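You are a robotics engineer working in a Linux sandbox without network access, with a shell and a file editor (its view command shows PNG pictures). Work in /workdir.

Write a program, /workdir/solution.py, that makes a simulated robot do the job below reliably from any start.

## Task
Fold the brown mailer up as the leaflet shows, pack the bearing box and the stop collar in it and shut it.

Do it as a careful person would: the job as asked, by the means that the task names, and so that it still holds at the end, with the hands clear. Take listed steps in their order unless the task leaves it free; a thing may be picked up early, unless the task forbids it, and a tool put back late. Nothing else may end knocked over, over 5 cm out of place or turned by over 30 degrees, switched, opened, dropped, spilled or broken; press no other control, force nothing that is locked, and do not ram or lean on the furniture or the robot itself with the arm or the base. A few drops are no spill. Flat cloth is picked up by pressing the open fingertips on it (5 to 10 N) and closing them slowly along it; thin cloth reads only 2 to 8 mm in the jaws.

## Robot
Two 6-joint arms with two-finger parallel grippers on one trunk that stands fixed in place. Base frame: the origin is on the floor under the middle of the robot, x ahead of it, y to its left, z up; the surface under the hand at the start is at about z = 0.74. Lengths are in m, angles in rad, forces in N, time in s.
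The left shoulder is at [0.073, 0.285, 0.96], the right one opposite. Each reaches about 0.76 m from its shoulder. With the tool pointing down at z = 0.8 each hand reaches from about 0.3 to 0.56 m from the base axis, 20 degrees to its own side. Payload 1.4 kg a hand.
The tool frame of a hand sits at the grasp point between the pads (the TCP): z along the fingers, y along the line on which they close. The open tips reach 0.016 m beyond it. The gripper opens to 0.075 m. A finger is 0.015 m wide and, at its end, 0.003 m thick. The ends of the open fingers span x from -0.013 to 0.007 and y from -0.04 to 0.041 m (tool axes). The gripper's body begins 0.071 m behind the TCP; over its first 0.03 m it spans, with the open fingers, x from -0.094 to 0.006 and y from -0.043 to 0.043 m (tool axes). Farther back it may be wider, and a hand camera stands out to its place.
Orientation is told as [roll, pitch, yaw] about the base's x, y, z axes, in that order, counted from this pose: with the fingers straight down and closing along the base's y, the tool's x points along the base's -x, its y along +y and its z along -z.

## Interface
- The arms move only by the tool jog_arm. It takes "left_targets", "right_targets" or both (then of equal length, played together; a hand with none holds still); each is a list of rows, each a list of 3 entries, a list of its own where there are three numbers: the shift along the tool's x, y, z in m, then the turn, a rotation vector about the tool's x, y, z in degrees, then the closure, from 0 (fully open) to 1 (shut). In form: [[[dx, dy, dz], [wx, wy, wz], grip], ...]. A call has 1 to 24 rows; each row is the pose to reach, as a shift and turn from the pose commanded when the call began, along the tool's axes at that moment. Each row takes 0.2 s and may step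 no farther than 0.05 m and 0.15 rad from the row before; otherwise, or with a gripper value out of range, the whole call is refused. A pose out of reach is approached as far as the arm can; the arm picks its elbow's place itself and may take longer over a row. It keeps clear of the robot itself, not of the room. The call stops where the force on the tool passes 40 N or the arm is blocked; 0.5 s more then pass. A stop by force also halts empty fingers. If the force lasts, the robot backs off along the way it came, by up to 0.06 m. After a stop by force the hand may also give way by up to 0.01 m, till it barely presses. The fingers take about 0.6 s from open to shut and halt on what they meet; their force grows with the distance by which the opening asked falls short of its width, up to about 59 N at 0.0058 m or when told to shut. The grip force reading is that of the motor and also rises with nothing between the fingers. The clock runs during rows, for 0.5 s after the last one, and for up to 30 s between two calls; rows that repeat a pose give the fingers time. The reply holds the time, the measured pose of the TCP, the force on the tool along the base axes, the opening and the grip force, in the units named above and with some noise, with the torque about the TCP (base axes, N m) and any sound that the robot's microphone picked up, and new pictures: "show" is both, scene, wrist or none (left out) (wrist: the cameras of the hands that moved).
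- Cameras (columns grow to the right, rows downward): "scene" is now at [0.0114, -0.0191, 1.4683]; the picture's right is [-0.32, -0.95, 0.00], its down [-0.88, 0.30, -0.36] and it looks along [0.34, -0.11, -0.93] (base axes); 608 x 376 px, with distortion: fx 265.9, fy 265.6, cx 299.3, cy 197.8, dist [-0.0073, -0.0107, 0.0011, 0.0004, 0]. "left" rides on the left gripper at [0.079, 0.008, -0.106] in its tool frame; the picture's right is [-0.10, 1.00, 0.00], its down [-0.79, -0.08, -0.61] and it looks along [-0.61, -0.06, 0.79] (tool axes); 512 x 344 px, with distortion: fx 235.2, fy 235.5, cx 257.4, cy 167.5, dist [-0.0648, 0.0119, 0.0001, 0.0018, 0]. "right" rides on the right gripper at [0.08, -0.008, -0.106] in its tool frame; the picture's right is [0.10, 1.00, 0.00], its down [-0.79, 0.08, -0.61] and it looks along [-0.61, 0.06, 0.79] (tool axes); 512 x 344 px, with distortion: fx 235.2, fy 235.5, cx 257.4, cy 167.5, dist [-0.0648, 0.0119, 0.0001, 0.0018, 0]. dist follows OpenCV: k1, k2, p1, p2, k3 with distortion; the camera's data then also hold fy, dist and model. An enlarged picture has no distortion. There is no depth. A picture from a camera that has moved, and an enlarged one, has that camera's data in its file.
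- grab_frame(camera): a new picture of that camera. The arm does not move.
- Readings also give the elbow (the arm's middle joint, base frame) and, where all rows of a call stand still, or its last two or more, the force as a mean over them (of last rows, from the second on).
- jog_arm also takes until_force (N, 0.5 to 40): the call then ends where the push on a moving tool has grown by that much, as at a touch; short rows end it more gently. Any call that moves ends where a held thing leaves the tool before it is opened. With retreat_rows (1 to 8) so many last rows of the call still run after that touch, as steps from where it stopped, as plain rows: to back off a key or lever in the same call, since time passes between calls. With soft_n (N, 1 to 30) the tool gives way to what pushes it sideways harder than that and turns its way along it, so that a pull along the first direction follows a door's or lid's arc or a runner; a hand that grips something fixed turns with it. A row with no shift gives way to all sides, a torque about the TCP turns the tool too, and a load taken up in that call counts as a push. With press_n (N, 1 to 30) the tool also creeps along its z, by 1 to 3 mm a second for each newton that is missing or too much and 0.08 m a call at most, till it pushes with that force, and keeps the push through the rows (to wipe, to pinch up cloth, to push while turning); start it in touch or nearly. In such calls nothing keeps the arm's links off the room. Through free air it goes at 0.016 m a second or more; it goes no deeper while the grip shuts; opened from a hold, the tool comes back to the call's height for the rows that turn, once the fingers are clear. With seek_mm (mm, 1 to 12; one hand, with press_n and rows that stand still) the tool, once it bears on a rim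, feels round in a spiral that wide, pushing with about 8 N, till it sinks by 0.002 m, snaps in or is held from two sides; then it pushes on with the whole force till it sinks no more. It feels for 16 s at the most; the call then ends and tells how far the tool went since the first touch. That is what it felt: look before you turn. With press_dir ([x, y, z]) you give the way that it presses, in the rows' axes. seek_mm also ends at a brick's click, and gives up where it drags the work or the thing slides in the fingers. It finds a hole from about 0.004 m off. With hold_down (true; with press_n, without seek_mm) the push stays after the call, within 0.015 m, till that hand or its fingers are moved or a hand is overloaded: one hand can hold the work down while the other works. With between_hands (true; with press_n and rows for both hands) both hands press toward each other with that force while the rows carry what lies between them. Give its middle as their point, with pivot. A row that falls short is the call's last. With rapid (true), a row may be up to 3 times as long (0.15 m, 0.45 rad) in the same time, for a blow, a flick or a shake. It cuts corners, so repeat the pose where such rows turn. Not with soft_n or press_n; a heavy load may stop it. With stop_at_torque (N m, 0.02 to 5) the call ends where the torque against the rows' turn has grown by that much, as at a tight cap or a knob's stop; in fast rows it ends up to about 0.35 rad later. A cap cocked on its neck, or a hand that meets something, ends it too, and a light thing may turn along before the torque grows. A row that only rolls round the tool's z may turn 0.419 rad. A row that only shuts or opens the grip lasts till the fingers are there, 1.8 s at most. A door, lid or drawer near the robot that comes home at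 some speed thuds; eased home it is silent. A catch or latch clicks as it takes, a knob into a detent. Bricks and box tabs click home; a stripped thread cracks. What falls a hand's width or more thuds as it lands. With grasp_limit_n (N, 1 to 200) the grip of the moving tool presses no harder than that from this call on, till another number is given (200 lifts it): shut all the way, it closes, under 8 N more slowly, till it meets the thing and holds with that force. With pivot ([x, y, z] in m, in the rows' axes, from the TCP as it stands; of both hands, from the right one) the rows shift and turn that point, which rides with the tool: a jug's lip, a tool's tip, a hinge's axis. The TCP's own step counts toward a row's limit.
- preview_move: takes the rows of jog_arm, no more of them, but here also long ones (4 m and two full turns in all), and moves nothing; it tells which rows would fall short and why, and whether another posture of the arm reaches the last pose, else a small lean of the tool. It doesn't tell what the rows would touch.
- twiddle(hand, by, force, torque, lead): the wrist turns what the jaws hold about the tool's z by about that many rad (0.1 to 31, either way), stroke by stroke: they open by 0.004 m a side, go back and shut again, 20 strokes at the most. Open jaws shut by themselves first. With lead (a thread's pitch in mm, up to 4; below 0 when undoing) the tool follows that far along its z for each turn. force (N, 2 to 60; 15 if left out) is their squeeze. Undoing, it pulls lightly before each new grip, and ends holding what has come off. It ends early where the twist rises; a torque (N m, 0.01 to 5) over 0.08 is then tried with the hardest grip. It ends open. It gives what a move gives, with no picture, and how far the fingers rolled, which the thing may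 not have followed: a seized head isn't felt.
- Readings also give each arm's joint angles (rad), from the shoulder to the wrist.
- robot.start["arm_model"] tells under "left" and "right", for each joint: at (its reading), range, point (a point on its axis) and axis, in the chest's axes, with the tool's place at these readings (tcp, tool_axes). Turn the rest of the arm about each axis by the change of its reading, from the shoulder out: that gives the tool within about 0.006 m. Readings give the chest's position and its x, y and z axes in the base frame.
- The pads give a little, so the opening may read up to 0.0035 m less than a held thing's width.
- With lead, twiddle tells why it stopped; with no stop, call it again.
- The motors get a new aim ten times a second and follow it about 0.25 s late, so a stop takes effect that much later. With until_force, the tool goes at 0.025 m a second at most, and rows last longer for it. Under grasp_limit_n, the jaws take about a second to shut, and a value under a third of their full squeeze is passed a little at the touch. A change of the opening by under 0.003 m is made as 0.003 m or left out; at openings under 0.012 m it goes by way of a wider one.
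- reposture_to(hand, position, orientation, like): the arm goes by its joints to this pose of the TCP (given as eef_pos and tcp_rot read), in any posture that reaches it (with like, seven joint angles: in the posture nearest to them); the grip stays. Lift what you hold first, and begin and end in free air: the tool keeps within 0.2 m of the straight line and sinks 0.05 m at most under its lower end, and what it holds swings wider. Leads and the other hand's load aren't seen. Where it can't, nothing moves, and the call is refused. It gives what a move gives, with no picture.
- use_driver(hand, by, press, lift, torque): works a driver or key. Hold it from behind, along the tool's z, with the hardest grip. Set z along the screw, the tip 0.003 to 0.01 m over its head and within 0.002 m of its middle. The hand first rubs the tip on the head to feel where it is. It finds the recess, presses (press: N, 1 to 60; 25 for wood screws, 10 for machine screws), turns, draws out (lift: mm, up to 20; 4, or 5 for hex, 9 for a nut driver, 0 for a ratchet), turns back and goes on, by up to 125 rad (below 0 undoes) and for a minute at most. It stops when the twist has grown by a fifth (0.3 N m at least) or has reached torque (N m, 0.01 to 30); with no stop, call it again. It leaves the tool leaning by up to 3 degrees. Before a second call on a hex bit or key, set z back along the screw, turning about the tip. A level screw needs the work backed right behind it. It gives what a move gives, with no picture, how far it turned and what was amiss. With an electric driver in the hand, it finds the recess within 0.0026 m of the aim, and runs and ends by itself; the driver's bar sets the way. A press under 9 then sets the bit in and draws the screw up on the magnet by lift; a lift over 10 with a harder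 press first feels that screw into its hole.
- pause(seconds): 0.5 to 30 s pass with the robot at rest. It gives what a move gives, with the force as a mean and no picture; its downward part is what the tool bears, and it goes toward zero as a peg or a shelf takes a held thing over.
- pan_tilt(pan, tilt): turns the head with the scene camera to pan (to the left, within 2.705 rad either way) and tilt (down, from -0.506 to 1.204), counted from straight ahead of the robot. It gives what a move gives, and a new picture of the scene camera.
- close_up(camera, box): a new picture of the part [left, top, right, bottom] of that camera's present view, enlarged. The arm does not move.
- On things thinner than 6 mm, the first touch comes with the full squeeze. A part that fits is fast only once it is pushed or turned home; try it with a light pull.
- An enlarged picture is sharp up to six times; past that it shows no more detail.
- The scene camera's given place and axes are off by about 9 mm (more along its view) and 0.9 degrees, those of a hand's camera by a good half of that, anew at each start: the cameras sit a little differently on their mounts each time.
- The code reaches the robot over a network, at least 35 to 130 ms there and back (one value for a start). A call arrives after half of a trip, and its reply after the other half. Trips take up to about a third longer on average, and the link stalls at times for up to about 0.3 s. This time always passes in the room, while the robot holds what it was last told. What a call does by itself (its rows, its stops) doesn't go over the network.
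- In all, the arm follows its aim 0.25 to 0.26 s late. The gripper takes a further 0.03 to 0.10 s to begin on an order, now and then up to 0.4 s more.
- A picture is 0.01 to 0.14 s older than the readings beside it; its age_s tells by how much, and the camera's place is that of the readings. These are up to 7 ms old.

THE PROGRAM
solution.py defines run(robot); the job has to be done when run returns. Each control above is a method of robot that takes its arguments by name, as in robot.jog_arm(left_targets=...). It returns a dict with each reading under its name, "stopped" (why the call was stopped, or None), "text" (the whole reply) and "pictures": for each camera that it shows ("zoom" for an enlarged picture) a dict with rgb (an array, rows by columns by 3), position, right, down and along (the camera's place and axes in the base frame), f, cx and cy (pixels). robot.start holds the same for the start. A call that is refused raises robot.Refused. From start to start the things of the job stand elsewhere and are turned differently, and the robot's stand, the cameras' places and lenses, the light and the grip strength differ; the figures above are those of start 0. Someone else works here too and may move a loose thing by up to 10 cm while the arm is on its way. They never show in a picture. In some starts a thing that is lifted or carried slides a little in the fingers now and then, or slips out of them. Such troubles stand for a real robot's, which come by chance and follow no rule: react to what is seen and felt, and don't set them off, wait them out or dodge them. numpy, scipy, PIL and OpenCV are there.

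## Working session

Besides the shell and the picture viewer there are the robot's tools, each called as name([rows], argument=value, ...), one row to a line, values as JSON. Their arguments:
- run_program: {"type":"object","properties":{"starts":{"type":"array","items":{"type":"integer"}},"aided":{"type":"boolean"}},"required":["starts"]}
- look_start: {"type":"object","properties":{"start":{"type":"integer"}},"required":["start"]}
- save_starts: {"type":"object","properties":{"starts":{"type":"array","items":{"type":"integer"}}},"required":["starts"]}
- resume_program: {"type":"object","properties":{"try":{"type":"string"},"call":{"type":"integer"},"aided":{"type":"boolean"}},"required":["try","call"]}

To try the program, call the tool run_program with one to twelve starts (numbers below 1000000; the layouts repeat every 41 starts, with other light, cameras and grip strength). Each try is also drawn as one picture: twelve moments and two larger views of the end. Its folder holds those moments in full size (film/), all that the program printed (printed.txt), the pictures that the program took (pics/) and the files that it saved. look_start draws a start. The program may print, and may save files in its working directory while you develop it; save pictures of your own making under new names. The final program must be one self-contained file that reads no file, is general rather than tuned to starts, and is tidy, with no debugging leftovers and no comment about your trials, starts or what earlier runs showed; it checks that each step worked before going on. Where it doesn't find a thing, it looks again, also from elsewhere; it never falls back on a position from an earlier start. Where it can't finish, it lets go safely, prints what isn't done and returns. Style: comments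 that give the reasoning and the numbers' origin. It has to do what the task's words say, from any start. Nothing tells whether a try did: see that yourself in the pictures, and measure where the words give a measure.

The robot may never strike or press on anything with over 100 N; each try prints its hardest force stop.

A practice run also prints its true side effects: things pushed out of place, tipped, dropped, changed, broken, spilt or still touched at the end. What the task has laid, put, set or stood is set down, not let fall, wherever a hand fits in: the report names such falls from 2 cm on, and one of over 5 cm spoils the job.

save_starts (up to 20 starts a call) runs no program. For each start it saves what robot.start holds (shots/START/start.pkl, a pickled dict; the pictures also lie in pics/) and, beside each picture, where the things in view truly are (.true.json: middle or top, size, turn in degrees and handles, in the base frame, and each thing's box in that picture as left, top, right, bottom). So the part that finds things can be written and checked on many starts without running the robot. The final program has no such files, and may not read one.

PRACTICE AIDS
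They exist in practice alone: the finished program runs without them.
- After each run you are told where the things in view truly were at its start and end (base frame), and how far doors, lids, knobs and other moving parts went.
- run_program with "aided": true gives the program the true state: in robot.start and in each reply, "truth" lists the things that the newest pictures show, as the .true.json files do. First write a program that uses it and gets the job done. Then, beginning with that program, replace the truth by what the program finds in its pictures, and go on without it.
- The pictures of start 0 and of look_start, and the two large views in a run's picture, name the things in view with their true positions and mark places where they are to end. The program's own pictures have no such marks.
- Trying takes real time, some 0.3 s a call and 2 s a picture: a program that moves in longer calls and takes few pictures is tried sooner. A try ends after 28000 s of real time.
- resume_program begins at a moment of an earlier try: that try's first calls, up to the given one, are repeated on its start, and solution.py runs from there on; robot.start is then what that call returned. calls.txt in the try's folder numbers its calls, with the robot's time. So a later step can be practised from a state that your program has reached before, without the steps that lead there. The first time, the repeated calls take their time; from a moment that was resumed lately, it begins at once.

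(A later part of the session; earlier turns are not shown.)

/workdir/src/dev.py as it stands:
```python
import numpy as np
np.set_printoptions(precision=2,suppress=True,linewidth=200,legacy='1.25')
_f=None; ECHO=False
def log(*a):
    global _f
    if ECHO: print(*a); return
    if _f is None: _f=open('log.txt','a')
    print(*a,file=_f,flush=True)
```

```bash
cd /workdir; cat src/a_geom.py src/b_arm.py src/c_mailer.py src/e_bench.py
```

```text
from dev import log  #DEV
from functools import lru_cache

import cv2
import numpy as np
from scipy.optimize import least_squares
from scipy.spatial.transform import Rotation

TABLE = 740.0                       # height of the bench top in the base frame
SIDE = {'left': 1, 'right': -1}     # sign of each shoulder's y in the base frame
OTHER = {'left': 'right', 'right': 'left'}
UP = np.array([0.0, 0.0, 1.0])


class Failed(Exception):
    """A step did not work out and cannot be repeated with any hope."""


class Missed(Exception):
    """A move went otherwise than planned; the step may be tried again after a look."""


# ---------------------------------------------------------------- geometry

def vec(*v):
    return np.array(v, float)


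def unit(v):
    return np.asarray(v, float) / np.linalg.norm(v)


def sin(deg):
    return np.sin(np.radians(deg))


def cos(deg):
    return np.cos(np.radians(deg))


def angle(y, x):
    return np.degrees(np.arctan2(y, x))


def wrap(deg):
    return (deg + 180) % 360 - 180


def turn(axis, deg):
    """Rotation about axis 0, 1 or 2."""
    i, j = (axis + 1) % 3, (axis + 2) % 3
    R = np.eye(3)
    R[i, i] = R[j, j] = cos(deg)
    R[j, i] = sin(deg)
    R[i, j] = -R[j, i]
    return R


def rot(v):
    return Rotation.from_rotvec(v, degrees=True).as_matrix()


def rotvec(R):
    return Rotation.from_matrix(R).as_rotvec(degrees=True)


def pose(R=np.eye(3), p=(0, 0, 0)):
    T = np.eye(4)
    T[:3, :3], T[:3, 3] = R, p
    return T


def inverse(T):
    return pose(T[:3, :3].T, -T[:3, :3].T @ T[:3, 3])


def apply(T, points):
    """Points taken through a pose, or through each of many poses."""
    points = np.asarray(points, float)
    return points @ np.swapaxes(T[..., :3, :3], -1, -2) + (T[..., None, :3, 3] if points.ndim > 1 else T[..., :3, 3])


def nudge(v):
    """Pose of a small shift v[:3] and turn v[3:6]."""
    return pose(rot(v[3:6]), v[:3])


def as_nudge(T):
    return np.r_[T[:3, 3], rotvec(T[:3, :3])]


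def on_table(place):
    """Pose of a thing that lies on the bench at place = (x, y, yaw), or of many."""
    x, y, yaw = np.moveaxis(np.asarray(place, float), -1, 0)
    T = np.tile(pose(p=TABLE * UP), x.shape + (1, 1))
    T[..., 0, 0] = T[..., 1, 1] = cos(yaw)
    T[..., 1, 0], T[..., 0, 1], T[..., 0, 3], T[..., 1, 3] = sin(yaw), -sin(yaw), x, y
    return T


def block(xs, ys, zs):
    return np.array([(x, y, z) for x in xs for y in ys for z in zs], float)
from a_geom import *  #DEV


# ---------------------------------------------------------------- the arms

# Link lengths and joint ranges are those of robot.start["arm_model"].
JOINT_AXES = (2, 1, 1, 1, 0, 2)
LINKS = np.array([(20, 0, 0), (0, 0, 264), (-60, 0, 245), (0, 0, 74), (0, 0, 0), (44, 0, 166.3)])
JOINT_LOW = vec(-148, -88, 2, -88, -88, -118)
JOINT_HIGH = vec(148, 118, 175, 88, 88, 118)
TOOL_DOWN = np.diag([-1.0, 1.0, -1.0])     # roll, pitch and yaw count from here
OPENING = 75.0
TIP = 16.0                                 # the fingertips lie this far beyond the TCP

# Give of the joints in rad per N m, measured by pressing on the bench: the motors'
# springs, which the readings show, and the gears behind them, which they do not.
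MOTOR_GIVE = 1 / vec(80, 80, 80, 10, 10, 10)
GEAR_GIVE = vec(0.0005, 0.0005, 0.002, 0.01, 0.015, 0.02)

# What is calibrated for an arm, with its usual value and spread: six joint zeros,
# shift and tilt of the shoulder, shift and tilt of the hand camera on its mount.
ARM_USUAL = np.r_[np.zeros(6), 0, 0, -4, 0, -1.1, 0, np.zeros(6)]
ARM_SPREAD = vec(1.2, 1.2, 1.7, 2.3, 1.7, 1.5, 9, 4, 5, 0.3, 0.6, 0.3, 4, 4, 4, 0.4, 0.4, 0.4)


class Arm:
    """Kinematics of one arm, and the link between its readings and its true pose."""

    def __init__(self, name):
        self.name = name
        self.shoulder = vec(60, 300 * SIDE[name], 960)
        self.errors = ARM_USUAL.copy()

    def joints(self, reply):
        """The six real joints out of the seven that are read, the same way round on both arms."""
        j, s = np.degrees(reply[self.name + '_joint angles']), -SIDE[self.name]
        return vec(s * j[0], j[1], j[3], j[4], s * (j[5] - 90), s * j[6])

    def chain(self, q):
        """Tool pose, and a point on each joint's axis with that axis."""
        p, R, points, axes = self.shoulder, np.eye(3), [], []
        for axis, joint, link in zip(JOINT_AXES, q, LINKS):
            points.append(p)
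            axes.append(R[:, axis])
            R = R @ turn(axis, joint)
            p = p + R @ link
        return pose(R, p), np.array(points), np.array(axes)

    def solve(self, T):
        """Joint angles for tool poses (one or many), and the degrees left to the nearest limit."""
        R = T[..., :3, :3]
        x, y, z = np.moveaxis(T[..., :3, 3] - R @ LINKS[5] - self.shoulder, -1, 0)
        swing = angle(y, x)
        c, s = cos(swing)[..., None], sin(swing)[..., None]
        ahead, aside = c * R[..., 0, :] + s * R[..., 1, :], c * R[..., 1, :] - s * R[..., 0, :]
        pitch = angle(ahead[..., 2], R[..., 2, 2]) % 360
        out = np.hypot(x, y) - LINKS[0, 0] - LINKS[3, 2] * sin(pitch)
        up = z - LINKS[3, 2] * cos(pitch)
        a, b = LINKS[1, 2], np.linalg.norm(LINKS[2])
        stretch = (out ** 2 + up ** 2 - a ** 2 - b ** 2) / (2 * a * b)
        bend = np.degrees(np.arccos(np.clip(stretch, -1, 1)))
        lean = angle(out, up) - angle(b * sin(bend), a + b * cos(bend))
        elbow = bend + angle(-LINKS[2, 0], LINKS[2, 2])
        q = np.stack([swing, lean, elbow, wrap(pitch - lean - elbow),
                      np.degrees(np.arcsin(np.clip(-aside[..., 2], -1, 1))), angle(aside[..., 0], aside[..., 1])], -1)
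        straight = bend - 15 - 100 * np.maximum(abs(stretch) - 1, 0)    # a straight elbow is a limit too
        return q, np.minimum(np.minimum(q - JOINT_LOW, JOINT_HIGH - q).min(-1), straight)

    def mounting(self, errors):
        return pose(p=self.shoulder) @ nudge(errors[6:12]) @ pose(p=-self.shoulder)

    def torques(self, q, point, force):
        _, points, axes = self.chain(q)
        return np.cross(axes, point - points) @ force / 1000

    def true_pose(self, q, errors=None, load=None, at=TIP * UP):
        """Where the tool truly is at the readings q, with the force load on its point at."""
        errors = self.errors if errors is None else errors
        if load is not None:
            q = q + np.degrees(GEAR_GIVE * self.torques(q, apply(self.chain(q)[0], at), load))
        return self.mounting(errors) @ self.chain(q + errors[:6])[0]

    def margin(self, T):
        q, left = self.solve(inverse(self.mounting(self.errors)) @ T)
        q = q - self.errors[:6]
        return np.minimum(left, np.minimum(q - JOINT_LOW, JOINT_HIGH - q).min(-1))

    def aim(self, T, point=None, force=None):
        """The pose to command so that the tool truly stands at T and pushes with force at point."""
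        q = self.solve(inverse(self.mounting(self.errors)) @ T)[0]
        if force is not None:
            q = q + np.degrees((MOTOR_GIVE + GEAR_GIVE) * self.torques(q, point, force))
        return self.chain(q - self.errors[:6])[0]

    def solids(self, q, width):
        """Hand and links as convex point sets in the base frame, a little oversize."""
        T, points, _ = self.chain(q + self.errors[:6])
        parts = [apply(T, part) for part in hand_solids(width)]
        for a, b, r in ((1, 2, 55), (2, 3, 50), (3, 4, 42)):
            cube = block((-r, r), (-r, r), (-r, r))
            parts.append(np.vstack([points[a] + cube, points[b] + cube]))
        return [apply(self.mounting(self.errors), part) for part in parts]


def hand_solids(width):
    """Fingers, rail, body and camera in tool axes, measured in pictures of the hand."""
    parts = []
    for s in (1, -1):
        # sections of a finger: height, its back edge and its thickness; the front edge is straight
        cuts = [block((back, 6), (s * width / 2, s * (width / 2 + thick)), (z,))
                for z, back, thick in ((16, -6, 2.5), (0, -21, 5.5), (-14, -32, 7.5), (-50, -62, 26), (-64, -94, 26))]
        parts += [np.vstack(pair) for pair in zip(cuts, cuts[1:])]
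    return parts + [block((-94, 6), (-46, 46), (-87, -62)), block((-74, -14), (-30, 30), (-190, -87)),
                    block((-14, 70), (-12, 12), (-133, -113)), block((62, 100), (-25, 25), (-135, -95))]


@lru_cache
def hand_points(width):
    """Corners of the hand's parts and of the wrist, and points between them, for clearance tests."""
    solids = hand_solids(width)
    parts = [solids[3], *solids[7:], block((-42, 42), (-42, 42), (-42, 42)) - LINKS[5]]
    return np.unique(np.vstack([((part[:, None] + part[None]) / 2).reshape(-1, 3) for part in parts]), axis=0)


SHELF = block((-200, 168), (-450, 450), (895, 922))     # the plate that carries the arms
from b_arm import *  #DEV


# ---------------------------------------------------------------- the mailer

def arc(x, y, radius, start, end, count):
    return [(x + radius * cos(a), y + radius * sin(a)) for a in np.linspace(start, end, count)]


def mirrored(half):
    return half + [(-x, y) for x, y in half[::-1]]


# The die cut, measured in enlarged pictures of the flat blank. The mailer frame has its
# origin under the middle of the base, x to the right, y toward the lid and z up.
CARD = 3.0
WALL_Y = 56.5       # creases of the front and back wall
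WALL = 63.0         # height of all walls
EAR_X, EAR = 90.0, 51.0
SIDE_X = 93.3       # crease of an outer side wall
INNER_X, INNER = 163.0, 60.0
LID_Y, WING_X, TUCK_Y = 119.5, 82.0, 229.2


def cut_panels():
    """name: (parent, point on its crease, direction in which it lies from there, outline)"""
    panels = {
        'base': (None, (0, 0), (0, 0), mirrored([(SIDE_X, -WALL_Y), (SIDE_X, WALL_Y)])),
        'front': ('base', (0, -WALL_Y), (0, -1),
                  mirrored([(EAR_X, -WALL_Y), (EAR_X, -119)] + arc(0, -119, 11, 0, 75, 4))),
        'back': ('base', (0, WALL_Y), (0, 1), mirrored([(EAR_X, WALL_Y), (EAR_X, LID_Y)])),
        'lid': ('back', (0, LID_Y), (0, 1), mirrored([(WING_X, LID_Y), (WING_X, TUCK_Y)])),
        'tuck': ('lid', (0, TUCK_Y), (0, 1), mirrored([(76.5, TUCK_Y)] + arc(56.5, 266, 20, 0, 90, 5)))}
    ear = [(90, 59.5), (137, 59.5), (141, 63), (141, 103), (117, 116.5), (90, 117.5)]
    inner = [(163, 53.5), (223, 50.5), (223, 40), (226, 38), (226, 20), (223, 18)]
    for s, side in ((1, 'right '), (-1, 'left ')):
        for name, parent, x, outline in (
                ('back ear', 'back', EAR_X, ear),
                ('front ear', 'front', EAR_X, [(x, -y) for x, y in ear]),
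                ('outer', 'base', SIDE_X, [(93.3, -57.5), (156.3, -57.5), (156.3, 57.5), (93.3, 57.5)]),
                ('top', side + 'outer', SIDE_X + WALL, [(156.3, -57.5), (163, -57.5), (163, 57.5), (156.3, 57.5)]),
                ('inner', side + 'top', INNER_X, inner + [(x, -y) for x, y in inner[::-1]]),
                ('wing', 'lid', WING_X, [(82, 123), (90, 123), (106, 130), (122, 144), (131, 157), (134.5, 168),
                                         (134.5, 205), (82, 222.5)])):
            panels[side + name] = (parent, (s * x, 0), (s, 0), [(s * x, y) for x, y in outline])
    return panels


PANELS = cut_panels()


def panel_poses(angles):
    """For each panel, the pose that takes its flat outline to the mailer frame.

    The creases lie in the middle of the card, which is z = 0 of the flat outline."""
    poses = {}
    for name, (parent, crease, way, _) in PANELS.items():
        if parent is None:
            poses[name] = pose(p=CARD / 2 * UP)
            continue
        fold, crease = angles.get(name, 0), vec(*crease, 0)
        R = turn(1, -fold * way[0]) if way[0] else turn(0, fold * way[1])
        poses[name] = poses[parent] @ pose(R, crease - R @ crease)
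    return poses


def edge_samples(outline, step=7):
    """Points along an outline, with the outward normal at each."""
    corners = np.array(outline, float)
    following = np.roll(corners, -1, 0)
    hand = np.sign(np.sum(corners[:, 0] * following[:, 1] - corners[:, 1] * following[:, 0]))
    points, normals = [], []
    for a, b in zip(corners, following):
        count = int(round(np.linalg.norm(b - a) / step))
        along = unit(b - a)
        points += [(*(a + (b - a) * (i + 0.5) / count), 0) for i in range(count)]
        normals += [(hand * along[1], -hand * along[0], 0)] * count
    return np.array(points), np.array(normals)


def dense_outline(outline, step=25):
    """The outline in short pieces, which stay straight enough under a lens's distortion."""
    corners = [vec(x, y, 0) for x, y in outline]
    return np.vstack([np.linspace(a, b, int(np.linalg.norm(b - a) / step) + 1, endpoint=False)
                      for a, b in zip(corners, corners[1:] + corners[:1])])


EDGES = {name: edge_samples(panel[3]) for name, panel in PANELS.items()}
RINGS = {name: dense_outline(panel[3]) for name, panel in PANELS.items()}
from e_calib import *  #DEV


# ---------------------------------------------------------------- the bench and the goods

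def opened(mask, size):
    return cv2.morphologyEx(mask.astype(np.uint8), cv2.MORPH_OPEN, np.ones((size, size), np.uint8))


def largest_hull(mask, whole=False):
    """The convex hull of the largest patch of a mask, or of the whole of it, as a mask."""
    hull = np.zeros(mask.shape, np.uint8)
    patches, _ = cv2.findContours(mask, cv2.RETR_EXTERNAL, cv2.CHAIN_APPROX_SIMPLE)
    if patches:
        cv2.fillConvexPoly(hull, cv2.convexHull(np.vstack(patches) if whole else max(patches, key=cv2.contourArea)), 1)
    return hull


class Bench:
    """Maps of how far each spot lies inside the bench top and away from the leaflet.

    The top is the large dark patch round the blank. Floor and wall are over twice as bright,
    and the leaflet, which stands within the top's outline, is four times as bright."""

    def __init__(self, picture, place):
        self.grid = Grid((0, -900), (1100, 900), 4)
        rgb, seen = picture.from_above(self.grid, 0)
        blank = self.grid.distance(self.grid.fill(footprint(place, {})))
        light = rgb.sum(-1) / np.median(rgb.sum(-1)[seen & (blank > 20) & (blank < 80)])
        slope = np.hypot(*np.gradient(np.log(cv2.GaussianBlur(light, (0, 0), 1) + 0.05)))
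        even = seen & (light < 1.7) & (slope < 0.045)       # floor in shadow is dark too, but beyond a step
        top = largest_hull(opened(even | (blank < 20), 13))         # legs and rails are under 52 mm thick
        top = largest_hull(top & (even | (blank < 0)), True)
        self.inside = -self.grid.distance(top)
        leaflet = largest_hull(opened(seen & (light > 2.8) & (blank > 8) & (self.inside > 8), 3))
        self.from_leaflet = self.grid.distance(leaflet)

    def margin(self, points):
        return self.grid.lookup(self.inside, points)

    def leaflet_gap(self, points):
        return self.grid.lookup(self.from_leaflet, points)


class Item:
    """One of the two goods: its shape, its tint in a picture and where it was last seen."""

    def __init__(self, name, rim, height, tint, squeeze):
        self.name, self.tint, self.squeeze = name, tint, squeeze
        self.corners = np.array([(x, y, z) for x, y in rim for z in (0, height)], float)
        self.height, self.width = height, 2 * self.corners[:, 0].max()
        self.round = len(rim) > 4
        self.place = None

    def tinted(self, rgb):
        """Half the item's own warmth keeps clear of both card and bench."""
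        return warmth(rgb) / self.tint > 0.55

    def spot(self, picture, bench, around=None, reach=130):
        """Rough place of the patch that has the item's tint and about its size, or None."""
        grid = Grid((100, -700), (800, 700), 3) if around is None else Grid(around[:2] - reach, around[:2] + reach, 2)
        rgb, seen = picture.from_above(grid, 0.7 * self.height)
        likely = (bench.leaflet_gap(grid.points) > 0) & (bench.margin(grid.points) > -70)
        mask = opened(self.tinted(rgb) & seen & likely.reshape(grid.shape), 2)
        _, _, boxes, middles = cv2.connectedComponentsWithStats(cv2.dilate(mask, np.ones((3, 3), np.uint8)))
        fitting = [(box[4], k) for k, box in enumerate(boxes) if k and
                   box[4] * grid.step ** 2 > 300 and max(box[2:4]) * grid.step < 2 * self.width]
        return grid.point(middles[max(fitting)[1]][::-1]) if fitting else None

    def fit(self, picture, spot, floor=0):
        """Exact place of the item near spot, or None if the patch there has not its outline.

        The patch's extent in 36 directions is compared with that of the item's shape; directions
        in which the robot or the picture's edge cuts it off are left out."""
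        def shape(place):
            return picture.project(apply(on_table(place), self.corners + floor * UP))

        near = np.zeros(picture.size, np.uint8)
        region = picture.project(block((-60, 60), (-60, 60), (0, self.height)) + (*spot[:2], TABLE))
        cv2.fillConvexPoly(near, cv2.convexHull(region.astype(np.int32)), 1)
        rgb = cv2.GaussianBlur(picture.rgb, (0, 0), 1)
        own = self.tinted(rgb) & (near > 0) & (picture.hidden == 0)
        if own.sum() < 40:
            return None
        if not self.round:      # half of the box's top is a white label, twice as bright as its blue
            white = (rgb.min(-1) > 0.95 * np.median(rgb[own].max(-1))) & (abs(warmth(rgb)) < 0.07)
            own |= white & (near > 0) & (picture.hidden == 0)
        pixels = np.argwhere(largest_hull(opened(own, 2)))[:, ::-1].astype(float)
        if len(pixels) < 40:
            return None
        ways = np.array([(cos(a), sin(a)) for a in range(0, 360, 10)])
        extent, ends = (pixels @ ways.T).max(0), pixels[(pixels @ ways.T).argmax(0)]
        free = np.all([picture.lookup(picture.hidden, ends + 3 * way, 1) == 0 for way in ways[::4]], 0)
        if free.sum() < 14:
            return None
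        scale = np.ptp(shape((*spot[:2], 0)) @ ways.T, axis=0).min() / self.width      # pixels to the mm

        def misfit(place):
            return ((shape(place) @ ways.T).max(0) - extent)[free] / scale

        best = min((least_squares(misfit, (*spot[:2], yaw), loss='soft_l1', max_nfev=25)
                    for yaw in ((0,) if self.round else (0, 30, 60))), key=lambda result: result.cost)
        miss = np.percentile(abs(best.fun), 80)
        log('  item', self.name, best.x.round(1), 'miss', round(miss, 1), free.sum())  #DEV
        return best.x if miss < 2 + 1.5 / scale else None


def goods():
    """Sizes as measured in pictures. The carton is gripped gently, the heavy brass ring firmly."""
    return [Item('bearing box', [(27, 27), (-27, 27), (-27, -27), (27, -27)], 18, -0.33, 14),
            Item('stop collar', arc(0, 0, 22, 0, 345, 24), 17, 0.45, 25)]
```

```bash
cd /workdir; cat chk.py dry.py rr vv solution.py
```

```text
"""offline: clearance of a hand (Way) from the card, table, shelf, joint limits"""
import sys; sys.path.insert(0,'/workdir/src'); sys.path.insert(0,'/workdir')
from plan import *
from h_fold import *
import pickle
def load(run,n,cls=Folder):
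    j=pickle.load(open(f'/workdir/runs/{run}/state_{n}.pkl','rb')); j.__class__=cls; return j
def ab(n): return ''.join(w[0] for w in n.split()).upper() if ' ' in n else n
def motor(j,hand,way):
    a=j.rig.arms[hand]; T,P,ax=a.chain(a.solve(way.pose)[0])
    return np.array([P[4]-t*ax[4] for t in (0,25,50,72)]+[P[3]+t*ax[3] for t in (-15,15)]+[(P[3]+P[4])/2,P[3]+.15*(P[2]-P[3])])
def clear(j,hand,way,A,t0=12,skip=(),other=None,top=3):
    F=inverse(on_table(j.place)); H=apply(F@way.pose,handpts(int(round(way.width)))); tip=apply(F,way.point)
    t=np.linalg.norm(H-tip,axis=1); out=[]; tree=cKDTree(H[t>t0]); tt=t[t>t0]
    for n,T in panel_poses(A).items():
        if n in skip: continue
        d,i=tree.query(apply(T,FILL[n][::2]),distance_upper_bound=40); k=d.argmin()
        if np.isfinite(d[k]): out.append((d[k]-1.5,f'{ab(n)}={d[k]-1.5:.0f}@{tt[i[k]]:.0f}'))
    M=apply(F,motor(j,hand,way)); mm=min((np.linalg.norm(apply(T,FILL[n][::9])[:,None]-M,axis=-1).min()-36,n) for n,T in panel_poses(A).items())
    if mm[0]<40: out.append((mm[0],f'm:{ab(mm[1])}={mm[0]:.0f}'))
    W=apply(way.pose,handpts(int(round(way.width))))
    sh=np.linalg.norm(np.maximum(np.maximum(SHELF.min(0)-W,W-SHELF.max(0)),0),axis=1).min()
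    s=' '.join(o[1] for o in sorted(out)[:top])+f' | tab={H[t>50,2].min():.0f} ik={j.rig.arms[hand].margin(way.pose):.0f}'+(f' shelf={sh:.0f}' if sh<40 else '')
    if other is not None:
        s+=f' hands={cKDTree(apply(other.pose,handpts(int(round(other.width))))).query(W)[0].min():.0f}'
    return f'{tip.round().astype(int)} {attitude_of(F[:3,:3]@way.pose[:3,:3]).round().astype(int)} '+s
_T={}
def gap(j,hand,way,As,t0=20,skip=('base',),other=None,detail=False):
    """least clearance of hand, motor from the card in all states As, table, shelf, 3*IK margin"""
    key=repr((As,skip))
    if key not in _T: _T[key]=cKDTree(np.vstack([apply(T,FILL[n][::3]) for A in As for n,T in panel_poses(A).items() if n not in skip]))
    F=inverse(on_table(j.place)); W=apply(way.pose,handpts(int(round(way.width/5)*5))[::2]); H=apply(F,W); t=np.linalg.norm(W-way.point,axis=1)
    d={'card':_T[key].query(H[t>t0],distance_upper_bound=50)[0].min()-1.5,'motor':_T[key].query(apply(F,motor(j,hand,way)))[0].min()-33,'tab':H[t>50,2].min(),
       'shelf':np.linalg.norm(np.maximum(np.maximum(SHELF.min(0)-W,W-SHELF.max(0)),0),axis=1).min()-10,'ik':3*j.rig.arms[hand].margin(way.pose)}
    if other is not None: d['hands']=other.query(W,distance_upper_bound=60)[0].min()-10
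    return {k:round(min(v,99)) for k,v in d.items()} if detail else min(d.values())
def body(j,hand,ways):
    return cKDTree(np.vstack([apply(w.pose,handpts(int(round(w.width/5)*5))[::2]) for w in ways]))
#!/usr/bin/env python3
"""dry.py [start]: runs solution.py on a kinematic fake robot (no pictures) to catch errors, REACH and NEAR."""
import sys,os,pickle,runpy; sys.path.insert(0,'/workdir/src'); os.makedirs('/tmp/dry',exist_ok=True)
import dev; dev.ECHO=True
from g_job import *
import g_job,f_rig
class Fake:
    Refused=Exception
    def __init__(s,start): s.start=start; s.r=dict(start); s.arms={h:Arm(h) for h in SIDE}; s.T={h:s.arms[h].chain(s.arms[h].joints(start))[0] for h in SIDE}
    def jog_arm(s,**k):
        r=dict(s.r,stopped=None,text='',truth=[])
        for h in SIDE:
            rows=k.get(h+'_targets')
            if not rows: continue
            assert len(rows)<=24; prev=np.eye(4)
            for sh,w,g in rows:
                N=nudge(np.r_[1000*np.array(sh),w]); d=as_nudge(inverse(prev)@N); assert np.linalg.norm(d[:3])<=50 and np.linalg.norm(d[3:])<=8.59,d; prev=N
            s.T[h]=s.T[h]@N; q=s.arms[h].solve(s.T[h])[0]; k_=-SIDE[h]
            r[h+'_joint angles']=np.radians([k_*q[0],q[1],0,q[2],q[3],k_*q[4]+90,k_*q[5]]); r[h+'_grip_width']=.075*(1-g) if g<1 else getattr(s,'held',0)
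            r[h+'_contact_force']=r[h+'_mean force']=[0,0,0]
        r['t']=s.r['t']+.2*len(rows or k.get('left_targets'))+.7; s.r=r; return r
    def pause(s,**k): return s.r
    reposture_to=pause
    def pan_tilt(s,**k): return s.r
st=pickle.load(open(f'/workdir/shots/{sys.argv[1] if len(sys.argv)>1 else 17}/start.pkl','rb')); fake=Fake(st)
old=Job.restore.__func__
def restore(cls,robot,run,n):
    j=old(cls,robot,run,n); robot.r=dict(j.rig.reply); robot.T=dict(j.rig.commanded); return j
Job.restore=classmethod(restore)
for n in ('cop','snap','peek','st','save','locate'): setattr(Job,n,lambda *a,**k:None)
Job.dry=True; Fake.held=0.07; Rig.tool=lambda s,h:s.way[h].pose
from chk import motor,FILL,handpts,cKDTree,ab
oldcheck=Rig.check; JOB=[]
def check(rig,rows):
    oldcheck(rig,rows); j=JOB[0] if JOB else None
    if j is None or j.angles.get('back',0)<30 or os.environ.get('NOLID'): return
    F=on_table(j.place); PP=panel_poses(j.angles); P=np.vstack([apply(F@PP[n],FILL[n][::5]) for n in ('lid','tuck','left wing','right wing')]); tree=cKDTree(P); out={}
    for r in rows:
        for h,w in r.items():
            if w.force.any() and np.linalg.norm(tree.query(w.point)[0])<50: continue
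            H=apply(w.pose,handpts(int(round(w.width/5)*5))); H=H[np.linalg.norm(H-w.point,axis=1)>40]
            for k,v in (('hand '+h,tree.query(H[::2],distance_upper_bound=40)[0].min()),('motor '+h,tree.query(motor(j,h,w))[0].min()-36)): out[k]=min(out.get(k,99),v)
    bad={k:round(v) for k,v in out.items() if v<12}
    if bad: print('LID',rig.calls+1,bad,[f.name+':'+str(f.lineno) for f in traceback.extract_stack() if 'src/h_' in f.filename or 'solution' in f.filename][-2:])
import traceback; Rig.check=check; r0=Job.restore.__func__
Job.restore=classmethod(lambda c,*a:(JOB.append(r0(c,*a)),JOB[0])[1])
os.chdir('/tmp/dry'); runpy.run_path('/workdir/solution.py')['run'](fake); print('dry ok, t=%.0f'%fake.r['t'])
#!/bin/bash
# rr [nlines] [nruns]: log of the newest run(s)
for d in $(ls -dt /workdir/runs/*/ | head -${2:-1} | sort); do echo $d; tr -s ' ' < $d/log.txt | sed 's/\[ /[/g; s/ \]/]/g; s/\. / /g; s/\.\]/]/g' | grep -v -E "${X:-^NOTHING}" | tail -${1:-60}; done; date +%d.%H:%M
#!/bin/bash
d=$(ls -dt /workdir/runs/*/ | head -1); G=0.6 /workdir/mont.py ${1:-3} ${2:-0.7} $d/[0-9]*${3}.png
import sys; sys.path.insert(0,'/workdir/src')
from h_fold import *
def run(robot):
    j=Folder.restore(robot,'030_start17',108); rig=j.rig; R,Lh='right','left'
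    j.back_wall(R); j.rest(); j.locate(['back']); j.save()
    j.slide(vec(435,0,-90),{R:(146,-63,135),Lh:(-146,-63,45)}); j.rest(); j.locate(['back']); j.save()
    j.front_wall(R); j.rest(); j.locate(['back','front']); j.snap('front'); j.save()
    for h in (R,Lh):
        j.hold(OTHER[h],(180,-14),(36,0,90),60,26,height=60)
        j.ear(h,'back'); j.ear(h,'front')
        j.let_go(OTHER[h],(50,0,80))
    j.rest(); j.locate(); j.snap('ears'); j.save()
    robot.pan_tilt(pan=2.5,tilt=-0.5)
```

```bash
cd /workdir; ls runs | tail -8; ls runs/048_start17 runs/046_start17 | head -60; cat plan.py | head -40; cat p4.py | head -40; cat src/dev.py; cat mont.py
```

```text
041_start17
042_start17
043_start17
044_start17
045_start17
046_start17
047_start17
048_start17
runs/046_start17:
272_ears.png
293_raised.png
calls.txt
film
film.png
log.txt
pics
printed.txt
solution.py
state_272.pkl
state_284.pkl
state_293.pkl

runs/048_start17:
199_front.png
253_ears.png
calls.txt
film
film.png
log.txt
pics
printed.txt
solution.py
state_133.pkl
state_162.pkl
state_168.pkl
state_199.pkl
state_253.pkl
import sys; sys.path.insert(0,'/workdir/src')
from f_rig import *
from scipy.ndimage import distance_transform_edt
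from scipy.spatial import ConvexHull,cKDTree
def surf(S,d):
    H=ConvexHull(S); out=[]
    for t in H.simplices:
        a,b,c=S[t]; n=int(max(np.linalg.norm(b-a),np.linalg.norm(c-a),np.linalg.norm(c-b))/d*1.5)+1
        out+=[a+(b-a)*i/n+(c-a)*j/n for i in range(n+1) for j in range(n+1-i)]
    out=np.array(out); _,i=np.unique(np.round(out/d),axis=0,return_index=True); return out[i]
_H={}
def handpts(w):
    if w not in _H:
        S=hand_solids(w); _H[w]=np.vstack([surf(s,d) for s,d in zip(S,[4,4,6,8]*2+[9,14,10,10])]).astype(np.float32)
    return _H[w]
def _fill(n):
    P=np.array(PANELS[n][3],np.float32); g=Grid(P.min(0),P.max(0)+1,2); m=g.fill([P]).ravel()>0
    return np.column_stack([g.points[m],np.zeros(m.sum())])
FILL={n:_fill(n) for n in PANELS}
LO=vec(-260,-200,-6); RES=3.; SH=(174,170,85)
def field(A,skip=(),extra=None):
    P=np.vstack([apply(T,FILL[n]) for n,T in panel_poses(A).items() if n not in skip]+([extra] if extra is not None else []))
    i=np.round((P-LO)/RES).astype(int); i=i[((i>=0)&(i<SH)).all(1)]; V=np.ones(SH,bool); V[tuple(i.T)]=False
    return (distance_transform_edt(V)*RES-1.5).astype(np.float32)
def vmargin(hand,Rs,ps):
    sh=vec(60,300*SIDE[hand],960); w=ps-Rs@LINKS[5]-sh; sw=np.arctan2(w[:,1],w[:,0]); c,s=np.cos(sw)[:,None],np.sin(sw)[:,None]
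    M0=c*Rs[:,0]+s*Rs[:,1]; M1=-s*Rs[:,0]+c*Rs[:,1]; M2=Rs[:,2]; pit=np.arctan2(M0[:,2],M2[:,2])%(2*np.pi)
    u=np.hypot(w[:,0],w[:,1])-20-74*np.sin(pit); v=w[:,2]-74*np.cos(pit); a,b=264,np.hypot(60,245); st=(u*u+v*v-a*a-b*b)/(2*a*b); e=np.arccos(np.clip(st,-1,1))
    q2=np.arctan2(u,v)-np.arctan2(b*np.sin(e),a+b*np.cos(e)); q3=e+np.arctan2(60,245)
    q=np.degrees(np.column_stack([sw,q2,q3,pit-q2-q3,np.arcsin(np.clip(-M1[:,2],-1,1)),np.arctan2(M1[:,0],M1[:,1])])); q[:,3]=wrap(q[:,3])
    m=np.minimum(np.minimum(q-JOINT_LOW,JOINT_HIGH-q).min(1),np.degrees(e)-15-100*np.maximum(abs(st)-1,0))
    wp=sh+np.column_stack([(u+20)*c[:,0],(u+20)*s[:,0],v])
    return m,wp,q
L=np.array([(x,y,r) for x in range(-90,91,10) for y in range(-90,91,10) if np.hypot(x,y)<=90 for r in range(-120,166,15)],float)
def mats(L): return np.array([attitude(*l) for l in L])
RL=mats(L)
def score(hand,places,Rs,pt,A,w=0,finger=0,skip=(),other=None,ok=None,leaflet=None,detail=False,F=None,t0=10):
    pt=vec(*pt); off=vec(0,finger*w/2,TIP); H=handpts(w)-off; t=np.linalg.norm(H,axis=1); H=H[t>t0]; wt=np.clip(t[t>t0]/50,0,1)
    S=np.full(len(Rs),-50.); mm=np.full(len(Rs),99.); WP=[]
    for pl in places:
from chk import *
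from itertools import product
j=load('048_start17',133); j.place=vec(425,0,-90)
A={'back':156,'lid':-56,'right wing':22,'front':40,'left back ear':-60,'right back ear':-60,'left inner':14,'right inner':14}; j.angles=A
res=[]
for x,lx,ly,r in product((20,40),(5,15,25),(10,16,22),(60,75,90)):
    p,_=j.on('back',x,106,-3); w=j.way('right',p,(lx,ly,r)); res.append((gap(j,'right',w,[A],t0=12,skip=('base','back')),x,lx,ly,r,w))
res.sort(key=lambda r:-r[0])
for r in res[:5]: print(np.round(r[:5]),gap(j,'right',r[5],[A],t0=12,skip=('base','back'),detail=True))
oth=body(j,'right',[res[0][5]])
for lid in (8,0,-20,-40,-56):
    B={**A,'lid':lid,'tuck':-4}; j.angles=B; p,_=j.on('tuck',55,255,4); res=[]
    for lx,ly,r in product((50,62,74,86),(-10,-25,-40),(-60,-30,0,30,60,90,120)):
        w=j.way('left',p,(lx,ly,r)); res.append((gap(j,'left',w,[B],t0=32,other=oth),lx,ly,r,w))
    res.sort(key=lambda r:-r[0]); print(lid,p.round(),[tuple(np.round(r[:4]).astype(int).tolist()) for r in res[:6]],gap(j,'left',res[0][4],[B],t0=32,other=oth,detail=True))
import numpy as np
np.set_printoptions(precision=2,suppress=True,linewidth=200,legacy='1.25')
_f=None; ECHO=False
def log(*a):
    global _f
    if ECHO: print(*a); return
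    if _f is None: _f=open('log.txt','a')
    print(*a,file=_f,flush=True)
#!/usr/bin/env python3
"""mont.py cols scale files... -> v/m.png"""
import sys,cv2,numpy as np,os
cols=int(sys.argv[1]); sc=float(sys.argv[2]); fs=sys.argv[3:]
ims=[]
for f in fs:
    im=cv2.imread(f)
    if im is None: print('missing',f); continue
    if os.environ.get('G'): im=(255*(im/255.)**float(os.environ['G'])).astype(np.uint8)
    im=cv2.resize(im,None,fx=sc,fy=sc,interpolation=cv2.INTER_AREA if sc<1 else cv2.INTER_CUBIC)
    cv2.putText(im,os.path.basename(f)[:-4],(3,14),0,0.45,(0,255,255),1); ims.append(im)
H=max(i.shape[0] for i in ims); W=max(i.shape[1] for i in ims)
rows=(len(ims)+cols-1)//cols
out=np.zeros((rows*H,cols*W,3),np.uint8)
for k,i in enumerate(ims): out[k//cols*H:k//cols*H+i.shape[0],k%cols*W:k%cols*W+i.shape[1]]=i
cv2.imwrite('/workdir/v/m.png',out)
```

View /workdir/start0/pics/000_scene.png

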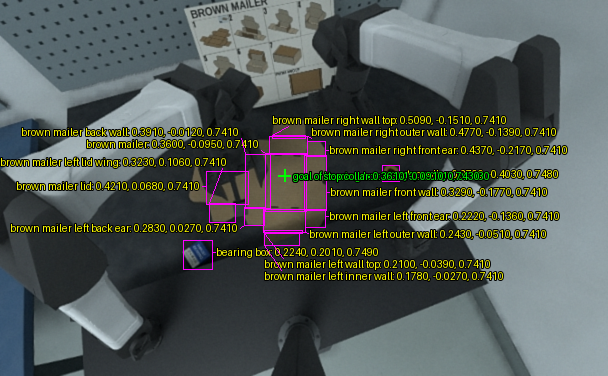

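```bash
cd /workdir; grep -E "SAVED|locate|STOP|crease" runs/048_start17/log.txt | cut -c1-230; echo; grep -E "SAVED|locate|STOP" runs/046_start17/log.txt | cut -c1-250; echo; grep -E "SAVED|locate|STOP" runs/045_start17/log.txt | cut -c1-250; cat runs/046_start17/solution.py
```

```text
locate [348.4 -54.2 -91.7  46.9] moved [ 4.  -2.   3.2] 229 0.91 | lid=1 RLW=21 M[343, -55, 741] -92.0
SAVED 133 
STOP 145 stopped in row 17 (right hand): the force on the tool passed its limit at 40 N (the readings are from after the stop); the commanded pose is now the measured one
154 274s crease 7 147.4 144.2 r [100.6  -4.2  38.9] e[ 12. -40. -15.] F[-0.6  1.2  0.3] w0.0 | BW=56 LBE=-1 LFE=1 lid=41 RLW=5 M[285, -34, 742] -112.0
155 276s crease 10 166.4 163.2 r [111.6 -23.7  19.3] e[ 11. -19. -20.] F[0.1 0.5 0.9] w0.0 | BW=59 LBE=-1 LFE=1 RLW=5 M[281, -32, 741] -114.0
locate [349.6 -56.6 -91.4  91.7] moved [ 1.3 -2.4  0.3] 18 0.07 | LFE=1 lid=33 RLW=6 TF=-1 M[280, -31, 742] -114.0
SAVED 162 
locate [440.1   3.2 -89.4  93.4] moved [5.1 3.2 0.6] 13 0.05 | LBE=-1 RBE=-1 RLW=6 RWT=1 TF=-1 M[372, 24, 742] -112.0
SAVED 168 
191 340s crease 7 154.4 147.7 r [-19.3 -14.2  20.3] e[ 14.   2. -15.] F[ 0.3 -0.4  0.5] w30.9 | BW=8 lid=30 RLW=6 M[373, 23, 742] -112.0
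192 342s crease 10 171.8 165.1 r [-11.  -17.8   5.6] e[  8.  -4. -15.] F[-1.5 -0.4  4.2] w30.9 | BW=8 lid=30 RLW=6 M[373, 23, 741] -112.0
locate [442.2  -1.5 -90.4  91.6  92.3] moved [ 2.1 -4.7 -1. ] 11 0.04 | RLW=6 RWT=1 M[372, 23, 742] -112.0
SAVED 199 
locate [442.2  -7.5 -89.8] moved [ 0.  -6.   0.6] 5 0.02 | LBE=-1 LFE=1 RLW=6 M[338, -22, 742] -99.0
SAVED 253 

locate [456.    1.3 -87.5] moved [0.6 0.7 0.3] 176 0.67 | LBE=86 LFE=87 LLW=-4 RBE=84 RFE=85 RLW=22 M[452, 0, 742] -88.0
SAVED 272 
SAVED 284 
SAVED 293 

locate [345.8 -55.9 -92.5  89.2] moved [ 1.4 -3.7  2.5] 129 0.57 | BW=96 LLW=-3 lid=2 RBE=-38 RLW=22 TF=-1 M[341, -57, 742] -93.0
SAVED 160 
locate [451.9   3.1 -88.8  89.3] moved [16.9  3.1  1.2] 183 0.82 | LBE=-38 LLW=-3 RBE=-38 RLW=22 M[447, 2, 741] -89.0
SAVED 166 
locate [453.7   2.3 -88.5] moved [ 1.9 -0.9  0.3] 92 0.38 | LBE=-36 LLW=-3 RBE=-36 RLW=22 M[449, 1, 742] -89.0 tilt 1
locate [455.4   0.7 -87.8  80.4  91.4] moved [ 1.6 -1.6  0.7] 183 0.77 | LBE=-36 LFE=-19 LLW=-3 RBE=-35 RFE=-19 RLW=22 M[451, -1, 742] -88.0
SAVED 213 
import sys; sys.path.insert(0,'/workdir/src')
from h_fold import *
def run(robot):
    j=Folder.restore(robot,'045_start17',213); rig=j.rig; R,Lh='right','left'; j.angles={'back':82,'front':85,'right wing':22}
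    for h in (R,Lh):
        j.hold(OTHER[h],(175,0),(30,0,90),75,26,height=100)
        j.ear(h,'back'); j.ear(h,'front')
        j.let_go(OTHER[h],(20,0,100))
    j.rest(); j.locate(); j.snap('ears'); j.save()
    j.peel(Lh,(223,-3),0,30,12); j.st('peeled',Lh)
    p=j.raising(Lh)
    out=j.astride(Lh,(238,-8,2),52,8,0)
    rig.go({Lh:out.raised(60)})
    j.hold(R,(40,0),(27,0,90),44,20,height=110); j.save()
    rig.go({Lh:[out.raised(15),out,j.astride(Lh,(213,-8,2),52,8,0)]},step=20); j.st('under',Lh)
    j.bend(Lh,p,0,95,1.2,5,stride=14); j.snap('raised',130,(-60,0,60)); j.save()
    robot.pan_tilt(pan=2.5,tilt=-0.5)
```

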